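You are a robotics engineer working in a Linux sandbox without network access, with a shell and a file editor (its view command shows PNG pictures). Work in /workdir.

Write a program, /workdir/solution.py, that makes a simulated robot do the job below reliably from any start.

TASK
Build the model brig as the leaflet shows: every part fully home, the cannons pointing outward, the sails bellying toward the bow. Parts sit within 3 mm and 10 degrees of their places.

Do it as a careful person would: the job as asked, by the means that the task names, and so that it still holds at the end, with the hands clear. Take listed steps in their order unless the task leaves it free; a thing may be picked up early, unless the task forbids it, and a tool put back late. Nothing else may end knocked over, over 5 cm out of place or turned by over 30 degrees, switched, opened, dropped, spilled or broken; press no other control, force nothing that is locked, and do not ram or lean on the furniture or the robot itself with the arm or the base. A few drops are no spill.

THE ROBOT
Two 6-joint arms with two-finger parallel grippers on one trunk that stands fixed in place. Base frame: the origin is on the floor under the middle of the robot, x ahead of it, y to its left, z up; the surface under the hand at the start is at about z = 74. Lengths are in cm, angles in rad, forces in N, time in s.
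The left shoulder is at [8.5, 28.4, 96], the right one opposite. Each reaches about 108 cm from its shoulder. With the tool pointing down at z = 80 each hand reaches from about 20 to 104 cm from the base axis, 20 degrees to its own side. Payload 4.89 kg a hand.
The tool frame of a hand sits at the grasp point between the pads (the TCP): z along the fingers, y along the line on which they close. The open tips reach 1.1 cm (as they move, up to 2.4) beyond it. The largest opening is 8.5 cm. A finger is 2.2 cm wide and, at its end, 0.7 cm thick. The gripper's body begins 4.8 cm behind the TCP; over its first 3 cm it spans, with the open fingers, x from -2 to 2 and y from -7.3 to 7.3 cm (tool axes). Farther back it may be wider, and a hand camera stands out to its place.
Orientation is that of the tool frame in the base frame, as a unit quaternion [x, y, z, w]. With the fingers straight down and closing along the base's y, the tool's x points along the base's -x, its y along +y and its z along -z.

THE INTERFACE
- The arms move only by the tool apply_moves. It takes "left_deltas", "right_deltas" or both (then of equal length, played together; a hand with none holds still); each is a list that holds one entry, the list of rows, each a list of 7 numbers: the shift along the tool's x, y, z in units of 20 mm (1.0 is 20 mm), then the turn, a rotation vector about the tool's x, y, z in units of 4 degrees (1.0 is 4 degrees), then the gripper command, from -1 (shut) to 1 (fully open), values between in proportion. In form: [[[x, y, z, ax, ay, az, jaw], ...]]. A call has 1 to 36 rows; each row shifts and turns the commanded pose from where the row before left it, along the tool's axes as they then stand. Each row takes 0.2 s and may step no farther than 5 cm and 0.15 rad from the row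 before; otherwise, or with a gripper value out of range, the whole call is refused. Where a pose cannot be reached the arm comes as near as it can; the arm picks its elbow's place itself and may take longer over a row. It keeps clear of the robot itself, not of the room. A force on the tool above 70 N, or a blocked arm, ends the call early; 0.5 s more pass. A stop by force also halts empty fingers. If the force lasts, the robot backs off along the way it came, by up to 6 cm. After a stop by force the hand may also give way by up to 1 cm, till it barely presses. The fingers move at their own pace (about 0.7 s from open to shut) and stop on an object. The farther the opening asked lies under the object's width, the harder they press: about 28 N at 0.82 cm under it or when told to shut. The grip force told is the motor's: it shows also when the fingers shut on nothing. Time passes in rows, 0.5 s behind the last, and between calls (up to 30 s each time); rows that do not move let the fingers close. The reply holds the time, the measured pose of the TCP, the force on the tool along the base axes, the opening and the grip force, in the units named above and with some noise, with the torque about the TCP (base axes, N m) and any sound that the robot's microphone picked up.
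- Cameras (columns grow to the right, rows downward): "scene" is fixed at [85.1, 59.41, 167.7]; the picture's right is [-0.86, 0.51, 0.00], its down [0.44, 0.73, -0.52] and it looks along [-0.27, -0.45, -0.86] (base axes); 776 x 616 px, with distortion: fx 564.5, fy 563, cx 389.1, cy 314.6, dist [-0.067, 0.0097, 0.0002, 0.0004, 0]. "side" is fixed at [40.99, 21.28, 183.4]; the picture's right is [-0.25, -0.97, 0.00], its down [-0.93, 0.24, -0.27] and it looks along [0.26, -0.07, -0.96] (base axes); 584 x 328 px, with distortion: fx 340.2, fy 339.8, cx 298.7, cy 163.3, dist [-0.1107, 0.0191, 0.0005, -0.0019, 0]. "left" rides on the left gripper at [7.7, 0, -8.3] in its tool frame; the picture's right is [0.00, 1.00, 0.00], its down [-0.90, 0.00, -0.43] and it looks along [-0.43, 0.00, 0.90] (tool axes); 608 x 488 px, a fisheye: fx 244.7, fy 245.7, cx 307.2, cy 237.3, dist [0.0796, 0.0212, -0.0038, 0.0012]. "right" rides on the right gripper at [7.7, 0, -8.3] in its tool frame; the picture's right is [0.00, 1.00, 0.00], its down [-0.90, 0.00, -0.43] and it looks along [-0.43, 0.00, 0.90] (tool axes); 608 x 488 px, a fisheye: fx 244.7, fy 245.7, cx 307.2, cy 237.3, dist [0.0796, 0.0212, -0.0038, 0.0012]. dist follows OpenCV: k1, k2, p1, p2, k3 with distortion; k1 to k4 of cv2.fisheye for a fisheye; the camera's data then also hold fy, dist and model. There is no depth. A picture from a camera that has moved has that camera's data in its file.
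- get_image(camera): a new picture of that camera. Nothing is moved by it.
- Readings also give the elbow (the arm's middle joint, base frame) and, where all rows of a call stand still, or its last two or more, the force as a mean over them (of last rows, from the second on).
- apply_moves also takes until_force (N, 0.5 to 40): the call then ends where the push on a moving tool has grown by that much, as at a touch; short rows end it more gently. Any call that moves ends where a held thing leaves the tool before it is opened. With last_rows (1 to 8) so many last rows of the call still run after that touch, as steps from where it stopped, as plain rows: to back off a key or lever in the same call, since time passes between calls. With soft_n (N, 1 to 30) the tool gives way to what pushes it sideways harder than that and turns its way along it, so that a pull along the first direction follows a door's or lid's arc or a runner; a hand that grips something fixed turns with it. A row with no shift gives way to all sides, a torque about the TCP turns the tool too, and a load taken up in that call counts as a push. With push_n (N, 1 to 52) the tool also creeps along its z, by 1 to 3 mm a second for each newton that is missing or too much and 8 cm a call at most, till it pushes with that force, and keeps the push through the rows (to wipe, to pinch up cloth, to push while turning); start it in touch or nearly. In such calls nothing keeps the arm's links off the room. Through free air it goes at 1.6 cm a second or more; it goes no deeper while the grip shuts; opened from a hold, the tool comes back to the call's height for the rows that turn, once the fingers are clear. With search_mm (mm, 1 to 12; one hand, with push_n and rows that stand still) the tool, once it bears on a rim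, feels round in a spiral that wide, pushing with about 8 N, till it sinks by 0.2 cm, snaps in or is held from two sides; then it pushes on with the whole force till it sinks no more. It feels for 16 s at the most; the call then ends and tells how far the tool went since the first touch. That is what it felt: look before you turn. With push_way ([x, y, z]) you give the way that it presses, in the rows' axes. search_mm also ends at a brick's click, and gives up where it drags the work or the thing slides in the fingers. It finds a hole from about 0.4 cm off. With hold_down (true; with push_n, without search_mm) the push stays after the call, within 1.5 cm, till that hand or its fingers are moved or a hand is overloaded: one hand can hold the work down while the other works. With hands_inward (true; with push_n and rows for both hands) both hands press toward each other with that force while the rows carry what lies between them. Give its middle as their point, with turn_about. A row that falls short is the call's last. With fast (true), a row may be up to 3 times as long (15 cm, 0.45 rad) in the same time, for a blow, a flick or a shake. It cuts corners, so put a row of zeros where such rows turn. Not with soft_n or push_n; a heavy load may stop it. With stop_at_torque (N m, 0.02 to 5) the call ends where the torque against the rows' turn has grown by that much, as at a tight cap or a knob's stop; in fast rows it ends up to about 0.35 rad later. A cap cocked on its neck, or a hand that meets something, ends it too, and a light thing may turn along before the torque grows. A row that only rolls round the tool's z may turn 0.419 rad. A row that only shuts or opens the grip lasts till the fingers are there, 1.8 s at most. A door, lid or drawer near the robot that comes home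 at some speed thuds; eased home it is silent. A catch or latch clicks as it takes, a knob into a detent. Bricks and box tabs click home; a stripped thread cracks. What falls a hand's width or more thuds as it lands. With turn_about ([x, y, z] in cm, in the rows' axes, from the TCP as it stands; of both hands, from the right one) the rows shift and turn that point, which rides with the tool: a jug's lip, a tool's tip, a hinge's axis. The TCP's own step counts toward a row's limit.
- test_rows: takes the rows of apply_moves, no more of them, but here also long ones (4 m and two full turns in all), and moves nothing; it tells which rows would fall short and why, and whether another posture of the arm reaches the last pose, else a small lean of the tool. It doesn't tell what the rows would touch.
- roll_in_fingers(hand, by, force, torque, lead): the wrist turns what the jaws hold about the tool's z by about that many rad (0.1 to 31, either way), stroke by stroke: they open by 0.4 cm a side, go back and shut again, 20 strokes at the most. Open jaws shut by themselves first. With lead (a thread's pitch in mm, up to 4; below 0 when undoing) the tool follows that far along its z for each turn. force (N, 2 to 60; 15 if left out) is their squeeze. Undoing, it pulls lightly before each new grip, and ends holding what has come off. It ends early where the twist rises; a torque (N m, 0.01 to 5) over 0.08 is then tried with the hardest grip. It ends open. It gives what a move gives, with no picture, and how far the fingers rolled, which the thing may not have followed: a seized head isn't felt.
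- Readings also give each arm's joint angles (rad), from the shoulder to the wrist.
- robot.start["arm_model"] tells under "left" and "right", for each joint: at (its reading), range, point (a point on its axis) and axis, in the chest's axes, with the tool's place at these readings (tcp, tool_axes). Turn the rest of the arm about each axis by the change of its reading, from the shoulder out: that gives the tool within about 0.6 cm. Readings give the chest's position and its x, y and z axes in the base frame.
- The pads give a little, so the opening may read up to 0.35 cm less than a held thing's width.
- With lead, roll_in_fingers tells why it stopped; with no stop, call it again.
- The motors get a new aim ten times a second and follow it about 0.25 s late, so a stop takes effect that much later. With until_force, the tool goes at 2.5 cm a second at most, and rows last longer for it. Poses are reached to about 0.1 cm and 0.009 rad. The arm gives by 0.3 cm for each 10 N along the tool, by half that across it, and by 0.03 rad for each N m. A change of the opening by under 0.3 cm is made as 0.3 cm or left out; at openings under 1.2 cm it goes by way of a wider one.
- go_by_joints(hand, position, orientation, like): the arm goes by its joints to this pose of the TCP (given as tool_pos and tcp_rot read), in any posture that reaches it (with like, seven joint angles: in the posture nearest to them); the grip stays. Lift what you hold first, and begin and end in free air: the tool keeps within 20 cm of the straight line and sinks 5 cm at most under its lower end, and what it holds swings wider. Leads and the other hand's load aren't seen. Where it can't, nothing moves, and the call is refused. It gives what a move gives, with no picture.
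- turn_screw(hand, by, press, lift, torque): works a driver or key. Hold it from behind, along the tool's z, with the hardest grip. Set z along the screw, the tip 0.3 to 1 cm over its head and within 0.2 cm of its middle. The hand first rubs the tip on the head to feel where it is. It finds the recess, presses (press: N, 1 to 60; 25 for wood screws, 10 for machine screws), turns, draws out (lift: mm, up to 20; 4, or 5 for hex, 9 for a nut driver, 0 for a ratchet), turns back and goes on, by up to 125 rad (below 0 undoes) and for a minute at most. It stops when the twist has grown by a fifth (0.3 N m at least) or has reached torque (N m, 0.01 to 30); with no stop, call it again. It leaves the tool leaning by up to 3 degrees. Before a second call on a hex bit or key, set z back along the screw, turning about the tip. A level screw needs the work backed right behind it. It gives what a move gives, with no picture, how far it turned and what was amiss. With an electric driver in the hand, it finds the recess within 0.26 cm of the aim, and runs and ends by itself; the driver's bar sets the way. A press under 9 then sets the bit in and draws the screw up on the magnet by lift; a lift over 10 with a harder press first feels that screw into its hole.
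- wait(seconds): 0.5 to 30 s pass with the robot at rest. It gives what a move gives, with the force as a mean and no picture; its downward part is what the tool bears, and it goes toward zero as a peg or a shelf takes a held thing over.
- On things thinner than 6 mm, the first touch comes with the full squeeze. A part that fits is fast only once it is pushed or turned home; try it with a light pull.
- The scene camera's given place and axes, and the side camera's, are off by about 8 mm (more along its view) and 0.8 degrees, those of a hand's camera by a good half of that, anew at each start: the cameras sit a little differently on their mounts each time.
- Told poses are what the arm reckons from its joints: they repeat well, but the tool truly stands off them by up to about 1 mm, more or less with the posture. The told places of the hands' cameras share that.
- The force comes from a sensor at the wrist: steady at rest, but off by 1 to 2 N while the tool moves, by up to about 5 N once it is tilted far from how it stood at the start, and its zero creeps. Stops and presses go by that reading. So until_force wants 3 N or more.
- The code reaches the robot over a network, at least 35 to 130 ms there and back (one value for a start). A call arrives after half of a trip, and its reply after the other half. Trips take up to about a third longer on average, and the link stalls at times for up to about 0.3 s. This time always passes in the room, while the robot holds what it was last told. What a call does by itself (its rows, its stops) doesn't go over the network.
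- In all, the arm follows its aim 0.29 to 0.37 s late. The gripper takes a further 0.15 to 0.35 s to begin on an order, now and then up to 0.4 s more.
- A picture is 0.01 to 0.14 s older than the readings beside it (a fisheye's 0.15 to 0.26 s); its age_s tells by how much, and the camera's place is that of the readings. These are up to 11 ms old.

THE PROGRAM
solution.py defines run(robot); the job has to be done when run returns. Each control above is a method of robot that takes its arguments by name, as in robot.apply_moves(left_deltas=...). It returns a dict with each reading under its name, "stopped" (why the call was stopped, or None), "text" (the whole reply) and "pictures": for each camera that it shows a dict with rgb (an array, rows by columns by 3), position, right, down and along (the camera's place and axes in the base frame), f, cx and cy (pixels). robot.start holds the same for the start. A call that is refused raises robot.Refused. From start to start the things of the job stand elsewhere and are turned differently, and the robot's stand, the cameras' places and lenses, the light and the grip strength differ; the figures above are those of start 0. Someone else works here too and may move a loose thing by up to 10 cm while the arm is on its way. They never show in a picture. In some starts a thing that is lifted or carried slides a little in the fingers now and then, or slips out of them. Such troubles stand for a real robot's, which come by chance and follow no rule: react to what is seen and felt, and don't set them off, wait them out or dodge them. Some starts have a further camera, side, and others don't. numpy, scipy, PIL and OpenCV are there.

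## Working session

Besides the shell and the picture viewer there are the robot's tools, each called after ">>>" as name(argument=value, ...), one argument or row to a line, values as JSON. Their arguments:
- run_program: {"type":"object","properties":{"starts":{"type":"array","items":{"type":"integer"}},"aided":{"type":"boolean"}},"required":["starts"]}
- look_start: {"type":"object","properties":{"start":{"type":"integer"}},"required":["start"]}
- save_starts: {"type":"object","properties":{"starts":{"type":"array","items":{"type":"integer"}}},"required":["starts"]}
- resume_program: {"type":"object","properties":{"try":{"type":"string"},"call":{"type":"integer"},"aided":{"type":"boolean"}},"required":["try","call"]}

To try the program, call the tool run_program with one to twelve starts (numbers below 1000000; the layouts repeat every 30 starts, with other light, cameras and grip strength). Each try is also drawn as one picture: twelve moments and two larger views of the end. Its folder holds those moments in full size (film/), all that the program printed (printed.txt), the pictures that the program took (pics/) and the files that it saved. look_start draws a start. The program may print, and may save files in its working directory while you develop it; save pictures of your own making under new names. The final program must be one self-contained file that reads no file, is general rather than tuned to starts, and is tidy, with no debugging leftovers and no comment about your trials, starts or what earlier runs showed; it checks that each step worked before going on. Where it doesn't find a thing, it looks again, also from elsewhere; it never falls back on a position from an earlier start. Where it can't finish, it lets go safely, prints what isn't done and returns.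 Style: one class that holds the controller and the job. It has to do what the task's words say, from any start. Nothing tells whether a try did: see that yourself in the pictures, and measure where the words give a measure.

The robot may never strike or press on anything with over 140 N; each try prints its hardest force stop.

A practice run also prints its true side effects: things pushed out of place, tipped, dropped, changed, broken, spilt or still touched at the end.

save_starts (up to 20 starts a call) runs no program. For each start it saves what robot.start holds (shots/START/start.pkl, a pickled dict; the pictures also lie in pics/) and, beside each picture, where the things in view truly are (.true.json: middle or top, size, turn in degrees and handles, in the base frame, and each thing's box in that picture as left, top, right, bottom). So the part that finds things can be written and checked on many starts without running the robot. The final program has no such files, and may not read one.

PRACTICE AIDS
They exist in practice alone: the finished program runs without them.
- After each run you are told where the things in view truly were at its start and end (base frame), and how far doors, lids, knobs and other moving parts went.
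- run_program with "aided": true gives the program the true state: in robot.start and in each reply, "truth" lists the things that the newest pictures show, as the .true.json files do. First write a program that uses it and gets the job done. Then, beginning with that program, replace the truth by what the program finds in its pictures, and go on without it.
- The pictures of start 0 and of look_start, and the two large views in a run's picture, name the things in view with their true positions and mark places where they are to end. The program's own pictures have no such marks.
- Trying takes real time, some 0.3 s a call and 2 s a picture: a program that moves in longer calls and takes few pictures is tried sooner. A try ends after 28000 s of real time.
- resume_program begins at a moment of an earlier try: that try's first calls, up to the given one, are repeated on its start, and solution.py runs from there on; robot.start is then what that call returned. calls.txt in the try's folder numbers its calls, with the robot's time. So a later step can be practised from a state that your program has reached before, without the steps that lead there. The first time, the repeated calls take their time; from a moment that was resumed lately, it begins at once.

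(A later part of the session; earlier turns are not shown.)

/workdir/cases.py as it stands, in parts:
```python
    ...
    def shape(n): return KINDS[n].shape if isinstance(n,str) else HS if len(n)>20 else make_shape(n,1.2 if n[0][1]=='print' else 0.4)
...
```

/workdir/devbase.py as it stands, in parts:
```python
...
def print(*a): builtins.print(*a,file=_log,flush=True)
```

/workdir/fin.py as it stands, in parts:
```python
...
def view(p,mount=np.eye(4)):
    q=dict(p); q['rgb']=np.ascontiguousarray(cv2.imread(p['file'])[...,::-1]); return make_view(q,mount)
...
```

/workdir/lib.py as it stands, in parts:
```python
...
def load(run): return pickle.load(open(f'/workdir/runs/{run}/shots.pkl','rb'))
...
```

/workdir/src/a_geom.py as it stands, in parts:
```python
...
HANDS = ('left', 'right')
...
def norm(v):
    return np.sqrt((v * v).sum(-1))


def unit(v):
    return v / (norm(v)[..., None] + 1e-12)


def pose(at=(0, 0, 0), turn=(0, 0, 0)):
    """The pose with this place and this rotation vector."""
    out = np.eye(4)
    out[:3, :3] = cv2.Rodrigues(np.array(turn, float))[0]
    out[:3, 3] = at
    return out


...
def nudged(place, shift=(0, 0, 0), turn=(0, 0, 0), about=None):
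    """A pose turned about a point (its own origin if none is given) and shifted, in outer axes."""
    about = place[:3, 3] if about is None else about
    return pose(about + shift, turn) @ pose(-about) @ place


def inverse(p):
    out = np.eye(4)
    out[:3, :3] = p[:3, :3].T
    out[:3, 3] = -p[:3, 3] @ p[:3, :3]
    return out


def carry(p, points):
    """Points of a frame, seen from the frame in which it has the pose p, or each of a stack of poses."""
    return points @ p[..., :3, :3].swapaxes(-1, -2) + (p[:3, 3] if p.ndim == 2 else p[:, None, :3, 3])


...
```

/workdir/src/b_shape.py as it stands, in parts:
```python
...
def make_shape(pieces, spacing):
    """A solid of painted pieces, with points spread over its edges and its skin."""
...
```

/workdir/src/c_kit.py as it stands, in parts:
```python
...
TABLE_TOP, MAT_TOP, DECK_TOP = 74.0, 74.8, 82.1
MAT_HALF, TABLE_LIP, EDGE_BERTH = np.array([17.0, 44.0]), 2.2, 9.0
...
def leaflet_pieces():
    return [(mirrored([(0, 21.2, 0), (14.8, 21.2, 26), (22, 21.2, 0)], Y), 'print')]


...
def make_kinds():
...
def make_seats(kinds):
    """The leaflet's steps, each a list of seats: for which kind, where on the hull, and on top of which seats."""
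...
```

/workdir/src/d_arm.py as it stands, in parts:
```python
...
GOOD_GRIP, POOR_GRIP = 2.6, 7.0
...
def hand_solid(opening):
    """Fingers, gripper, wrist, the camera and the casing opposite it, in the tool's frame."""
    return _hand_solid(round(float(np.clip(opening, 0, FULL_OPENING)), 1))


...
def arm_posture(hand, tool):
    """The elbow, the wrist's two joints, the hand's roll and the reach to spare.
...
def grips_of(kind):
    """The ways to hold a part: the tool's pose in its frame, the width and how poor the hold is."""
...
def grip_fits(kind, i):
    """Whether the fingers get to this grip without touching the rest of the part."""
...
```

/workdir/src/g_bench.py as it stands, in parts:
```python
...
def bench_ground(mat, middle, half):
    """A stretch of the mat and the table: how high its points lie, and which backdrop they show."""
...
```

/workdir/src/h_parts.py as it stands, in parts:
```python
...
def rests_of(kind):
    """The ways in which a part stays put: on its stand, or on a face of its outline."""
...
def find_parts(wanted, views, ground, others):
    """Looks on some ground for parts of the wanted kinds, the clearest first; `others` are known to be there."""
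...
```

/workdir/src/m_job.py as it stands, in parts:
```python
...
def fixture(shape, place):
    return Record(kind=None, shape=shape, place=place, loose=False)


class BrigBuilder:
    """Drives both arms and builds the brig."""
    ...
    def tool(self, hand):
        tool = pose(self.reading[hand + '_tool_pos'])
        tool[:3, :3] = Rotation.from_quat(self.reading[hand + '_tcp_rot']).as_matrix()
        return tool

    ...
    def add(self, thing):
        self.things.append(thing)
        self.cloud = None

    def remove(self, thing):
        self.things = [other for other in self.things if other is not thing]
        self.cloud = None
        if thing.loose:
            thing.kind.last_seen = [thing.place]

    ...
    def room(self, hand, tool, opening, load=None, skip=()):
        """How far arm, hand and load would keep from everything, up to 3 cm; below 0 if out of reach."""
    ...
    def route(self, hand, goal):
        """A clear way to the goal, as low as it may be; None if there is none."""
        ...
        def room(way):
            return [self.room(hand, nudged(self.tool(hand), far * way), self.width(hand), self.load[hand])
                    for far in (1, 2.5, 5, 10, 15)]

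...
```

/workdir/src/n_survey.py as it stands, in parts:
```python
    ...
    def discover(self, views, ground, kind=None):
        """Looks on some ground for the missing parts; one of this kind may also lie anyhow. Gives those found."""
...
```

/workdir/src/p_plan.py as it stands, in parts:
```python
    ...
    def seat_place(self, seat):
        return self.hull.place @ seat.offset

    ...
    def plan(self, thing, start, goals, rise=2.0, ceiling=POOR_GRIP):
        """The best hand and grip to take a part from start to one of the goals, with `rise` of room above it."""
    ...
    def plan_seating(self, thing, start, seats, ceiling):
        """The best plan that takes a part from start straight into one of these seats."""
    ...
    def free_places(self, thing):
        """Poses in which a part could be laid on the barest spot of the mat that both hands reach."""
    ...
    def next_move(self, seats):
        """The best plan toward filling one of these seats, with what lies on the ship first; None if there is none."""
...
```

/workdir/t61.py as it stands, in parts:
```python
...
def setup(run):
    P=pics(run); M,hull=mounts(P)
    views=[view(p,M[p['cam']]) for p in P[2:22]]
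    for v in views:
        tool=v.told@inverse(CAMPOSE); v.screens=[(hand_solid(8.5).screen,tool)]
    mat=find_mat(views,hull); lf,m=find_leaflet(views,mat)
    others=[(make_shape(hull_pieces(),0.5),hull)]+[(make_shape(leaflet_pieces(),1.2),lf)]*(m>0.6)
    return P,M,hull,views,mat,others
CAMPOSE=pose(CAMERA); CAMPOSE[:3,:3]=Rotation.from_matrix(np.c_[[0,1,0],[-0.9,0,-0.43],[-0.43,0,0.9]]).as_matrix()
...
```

View /workdir/o.png

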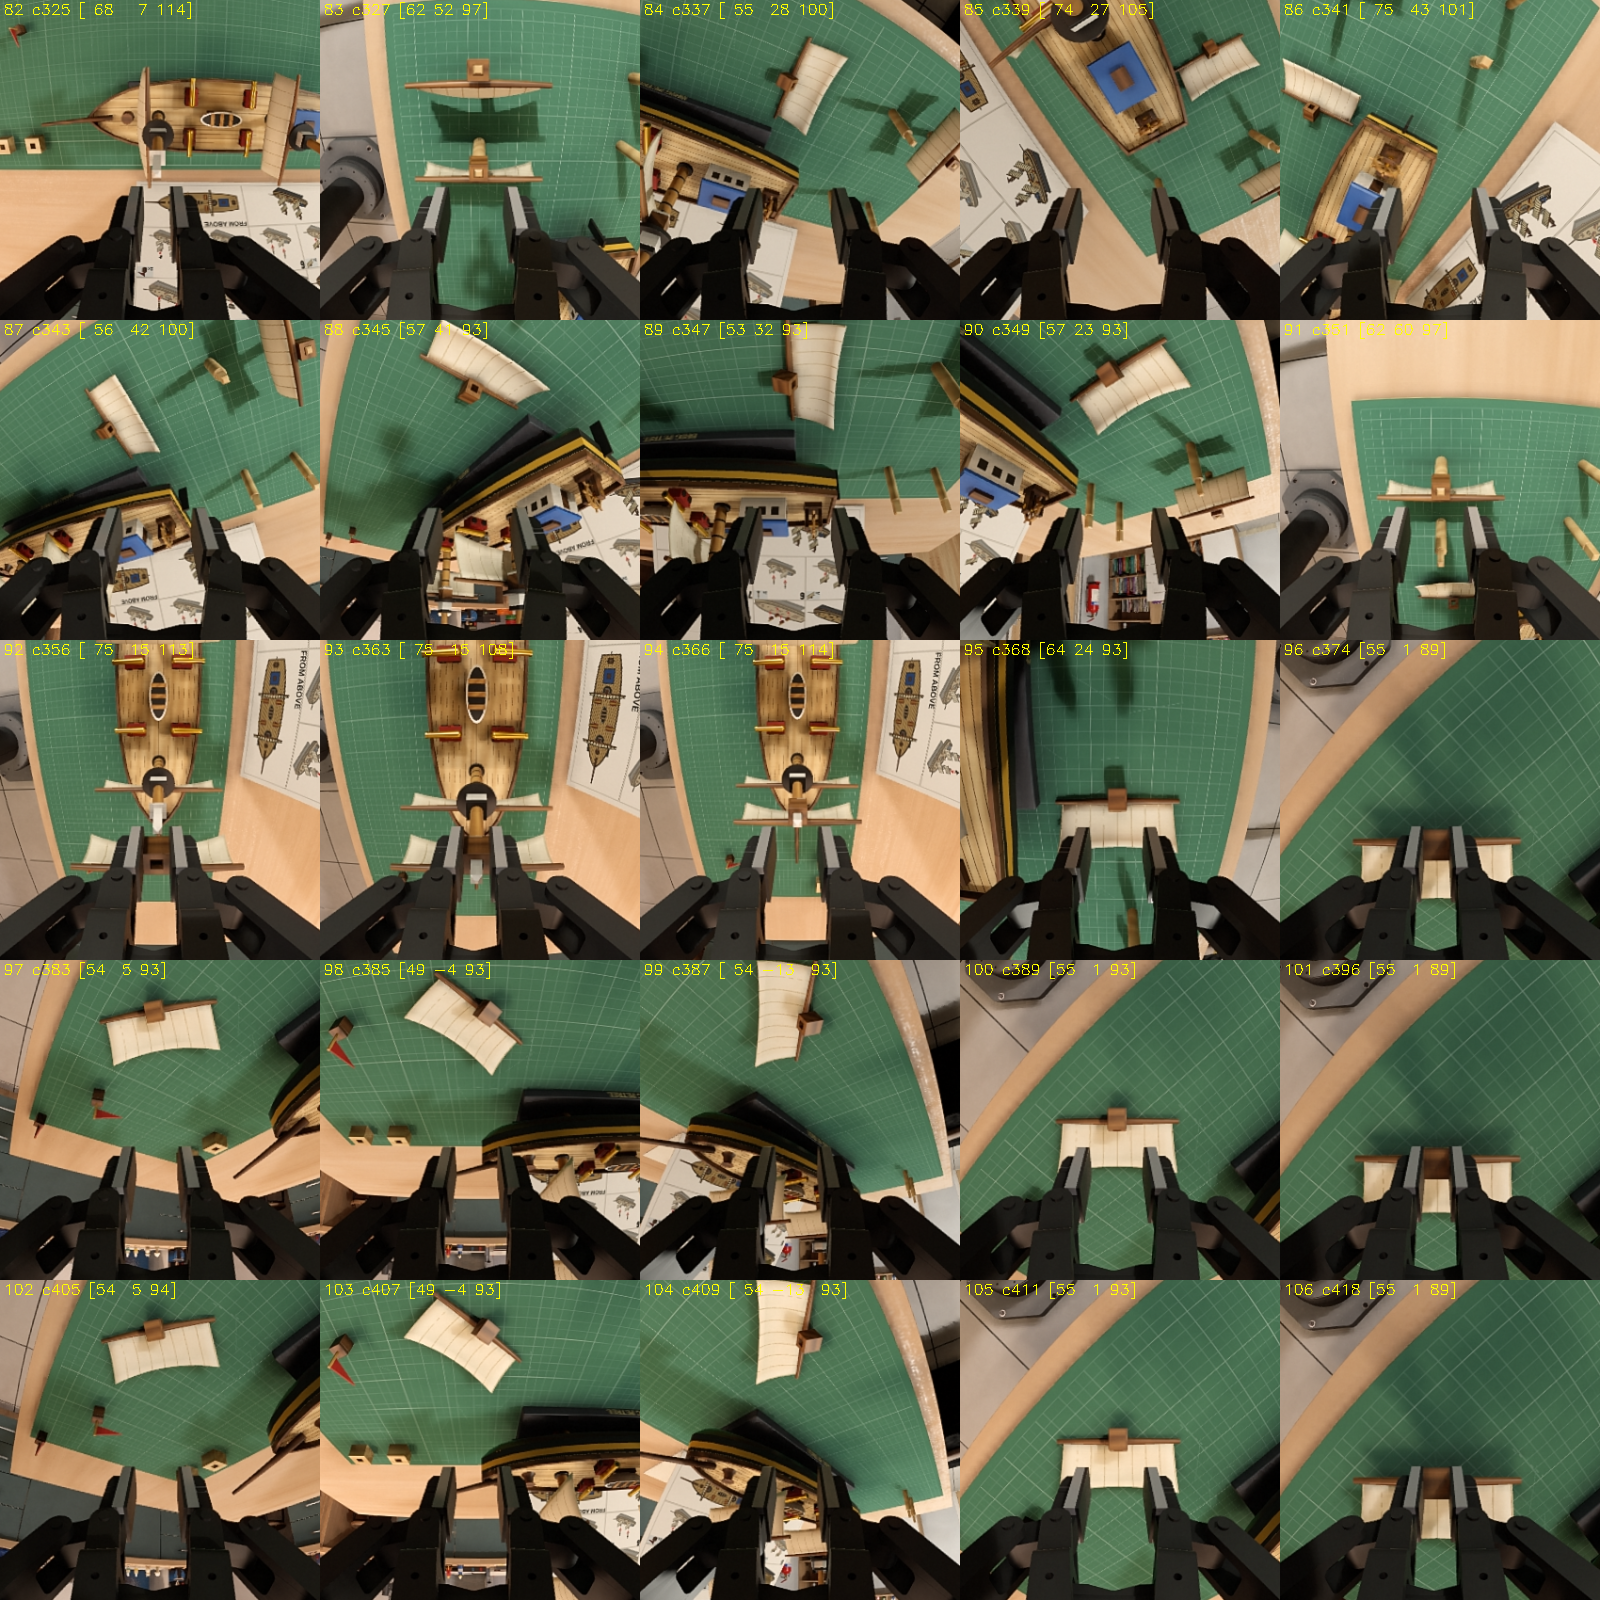

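```bash
cd /workdir && cat t65.py t66.py; cat lib.py; cat src/d_arm.py | sed -n 1,70p; sed -n 22,77p src/a_geom.py
```

```text
from t61 import *
import os
run='034_start145'
def base():
    if not os.path.exists('c145.pkl'):
        P,M,hull,views,mat,others=setup(run)
        kinds=make_kinds(); wanted=[s.kind for st in make_seats(kinds) for s in st]
        found=find_parts(wanted,views,bench_ground(mat,mat[:3,3],MAT_HALF+13),others)
        pickle.dump((P,M,hull,mat,others[1][1],[(t.kind.name,t.place) for t in found]),open('c145.pkl','wb'))
    return pickle.load(open('c145.pkl','rb'))
P,M,hull,mat,leaf,found=base()
def world(done=('cannon','boat','deck house','helm','mast')):
    b=BrigBuilder(Record(start={})); b.note=lambda *a:0
    b.hull.place=hull; b.add(b.hull); b.mat=mat; b.add(fixture(make_shape(leaflet_pieces(),1.2),leaf))
    for s in b.seats:
        if s.kind.name in done or s is b.steps[5][0]:
            s.part=Record(kind=s.kind,shape=s.kind.shape,place=b.seat_place(s),loose=False); b.add(s.part)
    for n,p in found:
        k=b.kinds[n]
        if k.stand: b.add(fixture(k.stand.shape,p@k.stand.place))
        if n not in done and n!='wide sail':
            b.add(Record(kind=k,shape=k.shape,place=p,loose=True,rest=rests_of(k)[-1] if k.stand else max(rests_of(k),key=lambda r:r.place[2,2]),upright=not k.stand,sure=True))
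    return b
def V(idx,w=0):
    vs=[view(P[i],M[P[i]['cam']]) for i in idx]
    for v in vs: v.screens=[(hand_solid(w).screen,v.told@inverse(CAMPOSE))]
    return vs
if __name__=='__main__':
    print(hull[:3,3],mat[:3,3],leaf[:3,3])
    for idx,at,w in (((104,105,106),(42,-18),2.5),((107,108,109),(42,-18),0)):
        b=world(); k=b.kinds['wide sail']
        t,=b.discover(V(idx,w),bench_ground(mat,np.array([*at,75.]),7),k)
        print(t.place.round(2),t.share,[round(np.degrees(np.arccos(t.place[2,:3]@r.place[2,:3]))) for r in rests_of(k)])
        seats=[b.steps[5][1]]
        t0=time.time(); p=b.plan_seating(t,t.place,seats,POOR_GRIP); print('direct',p and (p.cost,p.hand),time.time()-t0)
        places=b.free_places(t)
        for i,pl in enumerate(places):
            p=b.plan_seating(t,pl,seats,POOR_GRIP); q=b.plan(t,t.place,[pl])
            print(i//8,i%8*45,pl[:3,3].round(1),pl[2,:3].round(2),p and (round(p.cost,2),p.hand,p.tool[:3,2].round(2)),q and round(q.cost,2))
from t65 import *
def at(b,hand,tool,w):
    b.reading[hand+'_tool_pos']=tool[:3,3]; b.reading[hand+'_tcp_rot']=Rotation.from_matrix(tool[:3,:3]).as_quat(); b.reading[hand+'_grip_width']=w; b.jaw[hand]=w
def why(hand,tool):
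    side = 1 if hand == 'right' else -1
    base, along = np.array([6.0, -42.0 * side, 96.0]), tool[:3, 2]
    wrist = tool[:3, 3] - 24.2 * along
    x, y, _ = wrist - base
    azimuth = np.arctan2(y, x) - side * np.arcsin(13.4 / np.hypot(x, y))
    outward, left = np.array([np.cos(azimuth), np.sin(azimuth), 0]), np.array([-np.sin(azimuth), np.cos(azimuth), 0])
    link = np.cross(along, left); n=norm(link); link=unit(link)
    bend = wrist - 10 * link - 13.4 * side * left
    return f'n {n:.2f} span {norm(bend-base):.1f} roll {np.arctan2(tool[:3, 1] @ link, -tool[:3, 0] @ link):.2f} out {link@outward:.2f} wrist {wrist.round(0)}'
if __name__=='__main__':
    b=world(); k=b.kinds['wide sail']; vs=V((104,105,106),2.5)
    t,=b.discover(vs,bench_ground(mat,np.array([42,-18,75.]),7),k)
    print(P[106]['cam']); at(b,P[106]['cam'],vs[-1].told@inverse(CAMPOSE),2.5)
    p=b.next_move([b.steps[5][1]]); print(p.hand,p.cost,bool(p.seat))
    goal=t.place@p.tool@pose(-6*Z); print(goal.round(2),why(p.hand,goal)); print(why(p.hand,b.tool(p.hand)))
    r=b.route(p.hand,goal); print(r and len(r))
    for w in (0,-1,1):
        for q in between(b.tool(p.hand),goal,2,w)[::3]: print(w,q[:3,3].round(0),why(p.hand,q),round(b.room(p.hand,q,3),1))
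import glob,pickle,json,time,sys
exec(''.join(open(f).read() for f in sorted(glob.glob('/workdir/src/[a-y]_*.py'))))
from mont import mont
np.set_printoptions(precision=3,suppress=True,linewidth=160)
def load(run): return pickle.load(open(f'/workdir/runs/{run}/shots.pkl','rb'))
def tool_of(r,h):
    p=pose(r[h+'_tool_pos']); p[:3,:3]=Rotation.from_quat(r[h+'_tcp_rot']).as_matrix(); return p
def overlay(v,items,size=300,half=None,flip=False,centre=None):
    uvs=[project(v,carry(pl,outline(sh,carry(inverse(pl),v.pose[:3,3]))[0])) for sh,pl in items]
    uv=uvs[0] if len(uvs) and len(uvs[0]) else np.array([[300.,240]])
    c=(uv.min(0)+uv.max(0))/2 if centre is None else np.array(centre); h=half or (uv.max(0)-uv.min(0)).max()/2+8; s=size/2/h*(-1 if flip else 1)
    im=cv2.warpAffine(np.ascontiguousarray(v.rgb[...,::-1]),np.array([[s,0,size/2-s*c[0]],[0,s,size/2-s*c[1]]]),(size,size),flags=cv2.INTER_CUBIC)
    for u in uvs:
        for q in (u-c)*s+size/2: cv2.circle(im,tuple(np.round(q).astype(int)),0,(255,0,255),1)
    return im
def loadrun(run):
    D=pickle.load(open(f'/workdir/runs/{run}/shots.pkl','rb'))
    for f in sorted(glob.glob(f'/workdir/runs/{run}/shots[0-9]*.pkl')): D['shots']+=pickle.load(open(f,'rb'))
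    return D
def view_at(D,i,mount=None):
    s=dict(D['shots'][i]); s['rgb']=cv2.imdecode(s['rgb'],1); h=s['cam']; r=s['last']; o=HANDS[h=='left']
    v=make_view(s,D['mount'][h] if mount is None else mount,[(hand_solid(r[h+'_grip_width']).screen,tool_of(r,h)),(hand_solid(r[o+'_grip_width']),tool_of(r,o))])
    v.tool=tool_of(r,h); v.s=s; return v
# ------------------------------------------------------------------------------- the arms

CAMERA = np.array([7.7, 0, -8.3])
DOWN = np.diag([-1.0, 1, -1, 1])
FULL_OPENING = 8.5
GOOD_GRIP, POOR_GRIP = 2.6, 7.0


def tip_of(opening):
    """How far the fingertips reach beyond the TCP."""
    return np.sqrt(5.75 ** 2 - (opening / 2 - 0.57) ** 2) - 3.3


def hand_solid(opening):
    """Fingers, gripper, wrist, the camera and the casing opposite it, in the tool's frame."""
    return _hand_solid(round(float(np.clip(opening, 0, FULL_OPENING)), 1))


@functools.lru_cache(maxsize=None)
def _hand_solid(opening):
    y, z = opening / 2, tip_of(opening)
    pad = [(1.1, y, z), (1.1, y + 0.75, z), (1.1, y, z - 3.75), (1.1, y + 0.75, z - 3.75)]
    back = [(0.8, y + 0.75, z - 0.6), (0.8, y + 1.3, z - 2.2), (0.8, y + 1.4, z - 4), (0.8, y + 0.6, z - 4)]
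    links = [(1.95, y + 0.5, z - 4.2), (1.95, y + 1.6, z - 3.7), (1.95, y + 3.2, z - 4.6), (1.95, y + 3.2, z - 5.7),
             (1.95, 0.6, -8), (1.95, 6.2 + y / 4, -7.5), (1.95, 5.5, -10.5)]
    fingers = [mirrored(piece, X) * (1, side, 1) for piece in (pad, back, links) for side in (1, -1)]
    body = np.vstack([box(4, 4, -4.8, -4.8), lathe([(-7.5, 3.9), (-14, 4.1)], sides=8)])
    camera = np.vstack([box(4.2, 4.4, -11.5, -9.0, 8.4), box(2, 4.4, -7.9, -7.9, 9.0), box(2, 4, -13.5, -11, 3.5)])
    casing = np.vstack([box(3, 4, -13.3, -7.8, -4.6), box(1, 1.2, -17.5, -17.5, -4.7)])
    solid = make_solid(fingers + [body, lathe([(-14, 4.4), (-30, 4.8)], sides=8), camera, casing])
    solid.screen = make_solid(fingers + [body])
    return solid


def arm_posture(hand, tool):
    """The elbow, the wrist's two joints, the hand's roll and the reach to spare.

    None if the pose is out of reach or brings the wrist too near the trunk or the other, parked arm.
    """
    side = 1 if hand == 'right' else -1
    base, along = np.array([6.0, -42.0 * side, 96.0]), tool[:3, 2]
    wrist = tool[:3, 3] - 24.2 * along
    x, y, _ = wrist - base
    if np.hypot(x, y) < 25:
        return None
    azimuth = np.arctan2(y, x) - side * np.arcsin(13.4 / np.hypot(x, y))
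    outward, left = np.array([np.cos(azimuth), np.sin(azimuth), 0]), np.array([-np.sin(azimuth), np.cos(azimuth), 0])
    link = np.cross(along, left)
    if norm(link) < 0.4:
        return None
    link = unit(link)
    bend = wrist - 10 * link - 13.4 * side * left
    span = norm(bend - base)
    roll = np.arctan2(tool[:3, 1] @ link, -tool[:3, 0] @ link)
    if not 25 < span < 81.2 or abs(roll) > 2.98 or link @ outward < -0.3:
        return None
    joints = [bend, wrist - 10 * link, wrist]
    if any(x < 22 and z < 89.5 or np.hypot(x - 15, y - 31 * side) < 16 for x, y, z in joints):
        return None
    rise = np.arctan2(bend[2] - base[2], (bend - base) @ outward)
    rise += np.arccos((span ** 2 + 42.5 ** 2 - 39.2 ** 2) / (2 * 42.5 * span))
    elbow = base + 42.5 * (np.cos(rise) * outward + np.sin(rise) * Z)
    return Record(joints=np.array([elbow] + joints), roll=roll, spare=81.7 - span)


def grips_of(kind):
    """The ways to hold a part: the tool's pose in its frame, the width and how poor the hold is."""
    if kind.grips is None:
        tools, widths, costs = [], [], []
        for axis, width, middle, breadth, height, reluctance in kind.faces:
# ---------------------------------------------------------------------------------- poses

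def norm(v):
    return np.sqrt((v * v).sum(-1))


def unit(v):
    return v / (norm(v)[..., None] + 1e-12)


def pose(at=(0, 0, 0), turn=(0, 0, 0)):
    """The pose with this place and this rotation vector."""
    out = np.eye(4)
    out[:3, :3] = cv2.Rodrigues(np.array(turn, float))[0]
    out[:3, 3] = at
    return out


def spin(axis, degrees):
    return pose(turn=np.radians(degrees) * axis)


def swing(start, end):
    """The smallest rotation that takes one direction to another."""
    axis = np.cross(start, end)
    angle = np.arctan2(norm(axis), start @ end)
    return pose(turn=angle * unit(axis if norm(axis) > 1e-9 else np.cross(start, (0.6, 0.8, 0))))


def nudged(place, shift=(0, 0, 0), turn=(0, 0, 0), about=None):
    """A pose turned about a point (its own origin if none is given) and shifted, in outer axes."""
    about = place[:3, 3] if about is None else about
    return pose(about + shift, turn) @ pose(-about) @ place


def inverse(p):
    out = np.eye(4)
    out[:3, :3] = p[:3, :3].T
    out[:3, 3] = -p[:3, 3] @ p[:3, :3]
    return out


def carry(p, points):
    """Points of a frame, seen from the frame in which it has the pose p, or each of a stack of poses."""
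    return points @ p[..., :3, :3].swapaxes(-1, -2) + (p[:3, 3] if p.ndim == 2 else p[:, None, :3, 3])


def turn_of(p):
    return Rotation.from_matrix(p[:3, :3]).as_rotvec()


def angle_between(a, b):
    """The angle between two poses, in degrees."""
    return np.degrees(np.arccos(np.clip(((a[:3, :3] * b[:3, :3]).sum() - 1) / 2, -1, 1)))
```

```bash
cd /workdir && cat > t71.py <<'E'
from t61 import *
import os
run='042_start177'
def base():
    if not os.path.exists('c177.pkl'):
        P,M,hull,views,mat,others=setup(run)
        kinds=make_kinds(); wanted=[s.kind for st in make_seats(kinds) for s in st]
        found=find_parts(wanted,views,bench_ground(mat,mat[:3,3],MAT_HALF+13),others)
        pickle.dump((P,M,hull,mat,others[1][1],[(t.kind.name,t.place) for t in found]),open('c177.pkl','wb'))
    return pickle.load(open('c177.pkl','rb'))
P,M,hull,mat,leaf,found=base()
def world(step=7,filled=1,shift=(0,0,0)):
    S=pose(shift)
    b=BrigBuilder(Record(start={})); b.note=lambda *a:0
    b.hull.place=S@hull; b.add(b.hull); b.mat=S@mat; b.add(fixture(make_shape(leaflet_pieces(),1.2),S@leaf))
    done=[st[0].kind.name for st in b.steps[:step+1]]
    for s in list(itertools.chain(*b.steps[:step]))+b.steps[step][:filled]:
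        s.part=Record(kind=s.kind,shape=s.kind.shape,place=b.seat_place(s),loose=False); b.add(s.part)
    for n,p in found:
        k=b.kinds[n]; p=S@p
        if k.stand: b.add(fixture(k.stand.shape,p@k.stand.place))
        if n not in done:
            b.add(Record(kind=k,shape=k.shape,place=p,loose=True,rest=rests_of(k)[-1] if k.stand else max(rests_of(k),key=lambda r:r.place[2,2]),upright=not k.stand,sure=True))
    return b
def V(idx,w=0):
    vs=[view(P[i],M[P[i]['cam']]) for i in idx]
    for v in vs: v.screens=[(hand_solid(w).screen,v.told@inverse(CAMPOSE))]
    return vs
def at(b,hand,tool,w):
    b.reading[hand+'_tool_pos']=tool[:3,3]; b.reading[hand+'_tcp_rot']=Rotation.from_matrix(tool[:3,:3]).as_quat(); b.reading[hand+'_grip_width']=w; b.jaw[hand]=w
def why(hand,tool):
    side = 1 if hand == 'right' else -1
    base, along = np.array([6.0, -42.0 * side, 96.0]), tool[:3, 2]
    wrist = tool[:3, 3] - 24.2 * along
    x, y, _ = wrist - base
    azimuth = np.arctan2(y, x) - side * np.arcsin(13.4 / np.hypot(x, y))
    outward, left = np.array([np.cos(azimuth), np.sin(azimuth), 0]), np.array([-np.sin(azimuth), np.cos(azimuth), 0])
    link = np.cross(along, left); n=norm(link); link=unit(link)
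    bend = wrist - 10 * link - 13.4 * side * left
    return f'{bool(arm_posture(hand,tool))} n {n:.2f} span {norm(bend-base):.1f} roll {np.arctan2(tool[:3, 1] @ link, -tool[:3, 0] @ link):.2f} out {link@outward:.2f} wrist {wrist.round(0)}'
def carry_route(b,p):
    t=p.thing; t.grip=inverse(p.tool); t.width=p.width; b.load[p.hand]=t; b.remove(t)
    at(b,p.hand,nudged(t.place@p.tool,max(t.kind.depth+0.8,2)*Z+p.pull),p.width)
    hover=t.kind.depth+(2.3 if t.shape.corners[:,2].max()>5 else 1.6)
    goal=b.seat_place(p.seat)@pose(hover*Z)@p.variant@p.tool if p.seat else nudged(p.goal,1.5*Z)@p.tool
    return goal,b.route(p.hand,goal)
if __name__=='__main__':
  for idx in ((97,98,99),(102,103,104)):
    b=world(); k=b.kinds['narrow sail']; vs=V(idx,2.4)
    t,=b.discover(vs,bench_ground(mat,np.array([60,-4,75.]),7),k); print(t.place.round(2),t.share)
    p=b.next_move([b.steps[7][1]]); print(p.hand,p.cost,bool(p.seat),p.tool.round(2))
    goal,r=carry_route(b,p); print('route',r and len(r)); print(b.tool(p.hand).round(2),why(p.hand,b.tool(p.hand))); print(goal.round(2),why(p.hand,goal))
    for up in range(-4,22,2): q=nudged(goal,up*Z); print(up,why(p.hand,q),round(b.room(p.hand,q,p.width,t),2),round(b.room(p.hand,q,p.width),2))
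E
python3 t71.py
```

```text
[[ 0.32 -0.69 -0.65 60.18]
 [-0.31 -0.72  0.62 -3.71]
 [-0.9   0.01 -0.44 76.32]
 [ 0.    0.    0.    1.  ]] 0.7563234777858013
left 0.4775798115240494 False [[-0.5   0.    0.87 -1.82]
 [ 0.   -1.    0.    0.  ]
 [ 0.87  0.    0.5  -0.22]
 [ 0.    0.    0.    1.  ]]
route 3
[[-0.72  0.69 -0.05 59.75]
 [ 0.69  0.72  0.04 -3.28]
 [ 0.07 -0.01 -1.   81.95]
 [ 0.    0.    0.    1.  ]] True n 1.00 span 61.6 roll 0.25 out 1.00 wrist [ 61.  -4. 106.]
[[-0.73  0.68 -0.07 59.87]
 [ 0.68  0.73  0.09 -3.43]
 [ 0.12  0.02 -0.99 79.6 ]
 [ 0.    0.    0.    1.  ]] True n 1.00 span 62.7 roll 0.22 out 0.99 wrist [ 62.  -6. 104.]
-4 True n 1.00 span 62.3 roll 0.22 out 0.99 wrist [ 62.  -6. 100.] -2.5 -1.79
-2 True n 1.00 span 62.4 roll 0.22 out 0.99 wrist [ 62.  -6. 102.] -0.5 0.21
0 True n 1.00 span 62.7 roll 0.22 out 0.99 wrist [ 62.  -6. 104.] 1.5 2.21
2 True n 1.00 span 63.0 roll 0.22 out 0.99 wrist [ 62.  -6. 106.] 3.0 3.0
4 True n 1.00 span 63.4 roll 0.22 out 0.99 wrist [ 62.  -6. 108.] 3.0 3.0
6 True n 1.00 span 63.8 roll 0.22 out 0.99 wrist [ 62.  -6. 110.] 3.0 3.0
8 True n 1.00 span 64.3 roll 0.22 out 0.99 wrist [ 62.  -6. 112.] 3.0 3.0
10 True n 1.00 span 64.8 roll 0.22 out 0.99 wrist [ 62.  -6. 114.] 3.0 3.0
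12 True n 1.00 span 65.4 roll 0.22 out 0.99 wrist [ 62.  -6. 116.] 3.0 3.0
14 True n 1.00 span 66.1 roll 0.22 out 0.99 wrist [ 62.  -6. 118.] 3.0 3.0
16 True n 1.00 span 66.8 roll 0.22 out 0.99 wrist [ 62.  -6. 120.] 3.0 3.0
18 True n 1.00 span 67.6 roll 0.22 out 0.99 wrist [ 62.  -6. 122.] 3.0 3.0
20 True n 1.00 span 68.4 roll 0.22 out 0.99 wrist [ 62.  -6. 124.] 3.0 3.0
[[ 0.32 -0.68 -0.66 60.32]
 [-0.31 -0.74  0.6  -3.76]
 [-0.9   0.01 -0.45 76.31]
 [ 0.    0.    0.    1.  ]] 0.7771901469395228
left 0.47585458690338067 False [[-0.5   0.    0.87 -1.82]
 [ 0.   -1.    0.    0.  ]
 [ 0.87  0.    0.5  -0.22]
 [ 0.    0.    0.    1.  ]]
route 3
[[-0.73  0.68 -0.05 59.88]
 [ 0.68  0.74  0.04 -3.34]
 [ 0.06 -0.01 -1.   81.93]
 [ 0.    0.    0.    1.  ]] True n 1.00 span 61.6 roll 0.23 out 1.00 wrist [ 61.  -4. 106.]
[[-0.73  0.68 -0.07 59.87]
 [ 0.68  0.73  0.09 -3.43]
 [ 0.12  0.02 -0.99 79.6 ]
 [ 0.    0.    0.    1.  ]] True n 1.00 span 62.7 roll 0.22 out 0.99 wrist [ 62.  -6. 104.]
-4 True n 1.00 span 62.3 roll 0.22 out 0.99 wrist [ 62.  -6. 100.] -2.5 -1.79
-2 True n 1.00 span 62.4 roll 0.22 out 0.99 wrist [ 62.  -6. 102.] -0.5 0.21
0 True n 1.00 span 62.7 roll 0.22 out 0.99 wrist [ 62.  -6. 104.] 1.5 2.21
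2 True n 1.00 span 63.0 roll 0.22 out 0.99 wrist [ 62.  -6. 106.] 3.0 3.0
4 True n 1.00 span 63.4 roll 0.22 out 0.99 wrist [ 62.  -6. 108.] 3.0 3.0
6 True n 1.00 span 63.8 roll 0.22 out 0.99 wrist [ 62.  -6. 110.] 3.0 3.0
8 True n 1.00 span 64.3 roll 0.22 out 0.99 wrist [ 62.  -6. 112.] 3.0 3.0
10 True n 1.00 span 64.8 roll 0.22 out 0.99 wrist [ 62.  -6. 114.] 3.0 3.0
12 True n 1.00 span 65.4 roll 0.22 out 0.99 wrist [ 62.  -6. 116.] 3.0 3.0
14 True n 1.00 span 66.1 roll 0.22 out 0.99 wrist [ 62.  -6. 118.] 3.0 3.0
16 True n 1.00 span 66.8 roll 0.22 out 0.99 wrist [ 62.  -6. 120.] 3.0 3.0
18 True n 1.00 span 67.6 roll 0.22 out 0.99 wrist [ 62.  -6. 122.] 3.0 3.0
20 True n 1.00 span 68.4 roll 0.22 out 0.99 wrist [ 62.  -6. 124.] 3.0 3.0
```

```bash
cd /workdir && sed -n 66,117p src/d_arm.py && cat > t72.py <<'E'
from t71 import *
b=world(); k=b.kinds['narrow sail']; vs=V((97,98,99),2.4)
t,=b.discover(vs,bench_ground(mat,np.array([60,-4,75.]),7),k); pickle.dump(t.place,open('/tmp/sail177.pkl','wb'))
seats=[b.steps[7][1]]
print([r.place[2].round(2) for r in rests_of(k)])
places=b.free_places(t)
for i,pl in enumerate(places):
    p=b.plan_seating(t,pl,seats,POOR_GRIP); q=b.plan(t,t.place,[pl])
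    print(i//8,i%8*45,pl[:3,3].round(2),pl[2,:3].round(2),p and (round(p.cost,2),p.hand,p.tool[:3,2].round(2),p.tool[:3,0].round(2),p.tool[:3,3].round(2)),q and round(q.cost,2))
g=grips_of(k); goal=b.seat_place(seats[0])
for i,tool in enumerate(g.tools):
    pk=t.place@tool; gl=goal@tool
    tilt=[np.degrees(np.arccos(-x[2,2])) for x in (pk,gl)]
    if max(tilt)<80 and grip_fits(k,i):
        low=(carry(g.tools,g.tips)[i]@t.place[:3,:3].T+t.place[:3,3])[:,2].min()-MAT_TOP
        print(i,'c',g.costs[i].round(2),tool[:3,2].round(2),tool[:3,0].round(1),tool[:3,3].round(2),np.round(tilt),'low',low.round(2),[(round(b.room(h,pk,g.widths[i],skip=[t]),2),round(b.room(h,gl,g.widths[i],skip=[t]),2)) for h in HANDS])
E
python3 t72.py | sed 's/np.float[0-9]*//g'
```

```text
def grips_of(kind):
    """The ways to hold a part: the tool's pose in its frame, the width and how poor the hold is."""
    if kind.grips is None:
        tools, widths, costs = [], [], []
        for axis, width, middle, breadth, height, reluctance in kind.faces:
            a, b = np.meshgrid(*[np.linspace(-0.9, 0.9, 9)] * 2)
            up = X if axis[2] else Z
            patch = a.reshape(-1, 1) * breadth * np.cross(axis, up) + b.reshape(-1, 1) * height * up
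            ample = min(4 * breadth * height, 2.2 * min(2 * breadth, 2.2))
            for tilt, sense in itertools.product(range(0, 360, 15), (1, -1)):
                frame = pose(middle)
                frame[:3, :3] = spin(axis, tilt)[:3, :3] @ np.c_[np.cross(up, sense * axis), sense * axis, -up]
                x, _, z = (patch @ frame[:3, :3]).T
                for aside, reach in itertools.product((0, 0.25, -0.25, 0.5, -0.5, 0.9, -0.9),
                                                      (-0.4, -0.15, 0.1, 0.35, 0.6, 0.9, 1.2)):
                    area = np.mean((abs(x - aside) < 1.1) & (z < reach)) * 4 * breadth * height
                    if area > min(0.8, 0.7 * ample) and reach < z.max() + 0.45:
                        tools.append(frame @ pose((aside, 0, reach - tip_of(width))))
                        widths.append(width)
                        costs.append(reluctance + 1.2 * (1 - min(area / ample, 1)) + 0.4 * abs(aside) - 0.02 * reach)
        tips = [box(2.2, width + 1.5, tip_of(width), tip_of(width))[::2] for width in widths]
        kind.grips = Record(tools=np.array(tools), widths=np.array(widths), costs=np.array(costs), tips=np.array(tips),
                            fits={})
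    return kind.grips


def grip_fits(kind, i):
    """Whether the fingers get to this grip without touching the rest of the part."""
    grips = kind.grips
    if i not in grips.fits:
        cloud = carry(inverse(grips.tools[i]), kind.shape.cloud)
        solid = hand_solid(grips.widths[i] + 0.6)
        grips.fits[i] = all(distance(solid, cloud + back * Z).min() > 0.1 for back in (0, 1.5))
    return grips.fits[i]


def between(start, end, stride, winding=0):
    """Poses from start to end, at most a row apart; the hand rolls `winding` more full turns."""
    tilt = swing(start[:3, 2], end[:3, 2])
    rest = inverse(tilt @ start) @ end
    roll, tilt = np.arctan2(rest[1, 0], rest[0, 0]) + 2 * np.pi * winding, turn_of(tilt)
    shift = end[:3, 3] - start[:3, 3]
    count = int(max(norm(shift) / stride, np.hypot(roll, norm(tilt)) / 0.14)) + 1
    return [nudged(start, t * shift, t * tilt) @ pose(turn=t * roll * Z) for t in np.arange(1, count + 1) / count]


def aiming(target, away, yaw, tilt):
    """The tool's pose that has its camera look at a target from so far, leaning by `tilt` degrees."""
    tool = spin(Z, yaw) @ DOWN @ spin(Y, -tilt)
    return pose(target - carry(tool, CAMERA + away * Z)) @ tool


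[array([-0.92, -0.02, -0.4 ,  1.55]), array([0.85, 0.  , 0.52, 0.61]), array([0.  , 0.  , 1.  , 5.22])]Traceback (most recent call last):
  File "/workdir/t72.py", line 8, in <module>
    p=b.plan_seating(t,pl,seats,POOR_GRIP); q=b.plan(t,t.place,[pl])
                                              ~~~~~~^^^^^^^^^^^^^^^^
  File "<string>", line 1573, in plan
AttributeError: 'types.SimpleNamespace' object has no attribute 'pull'
```

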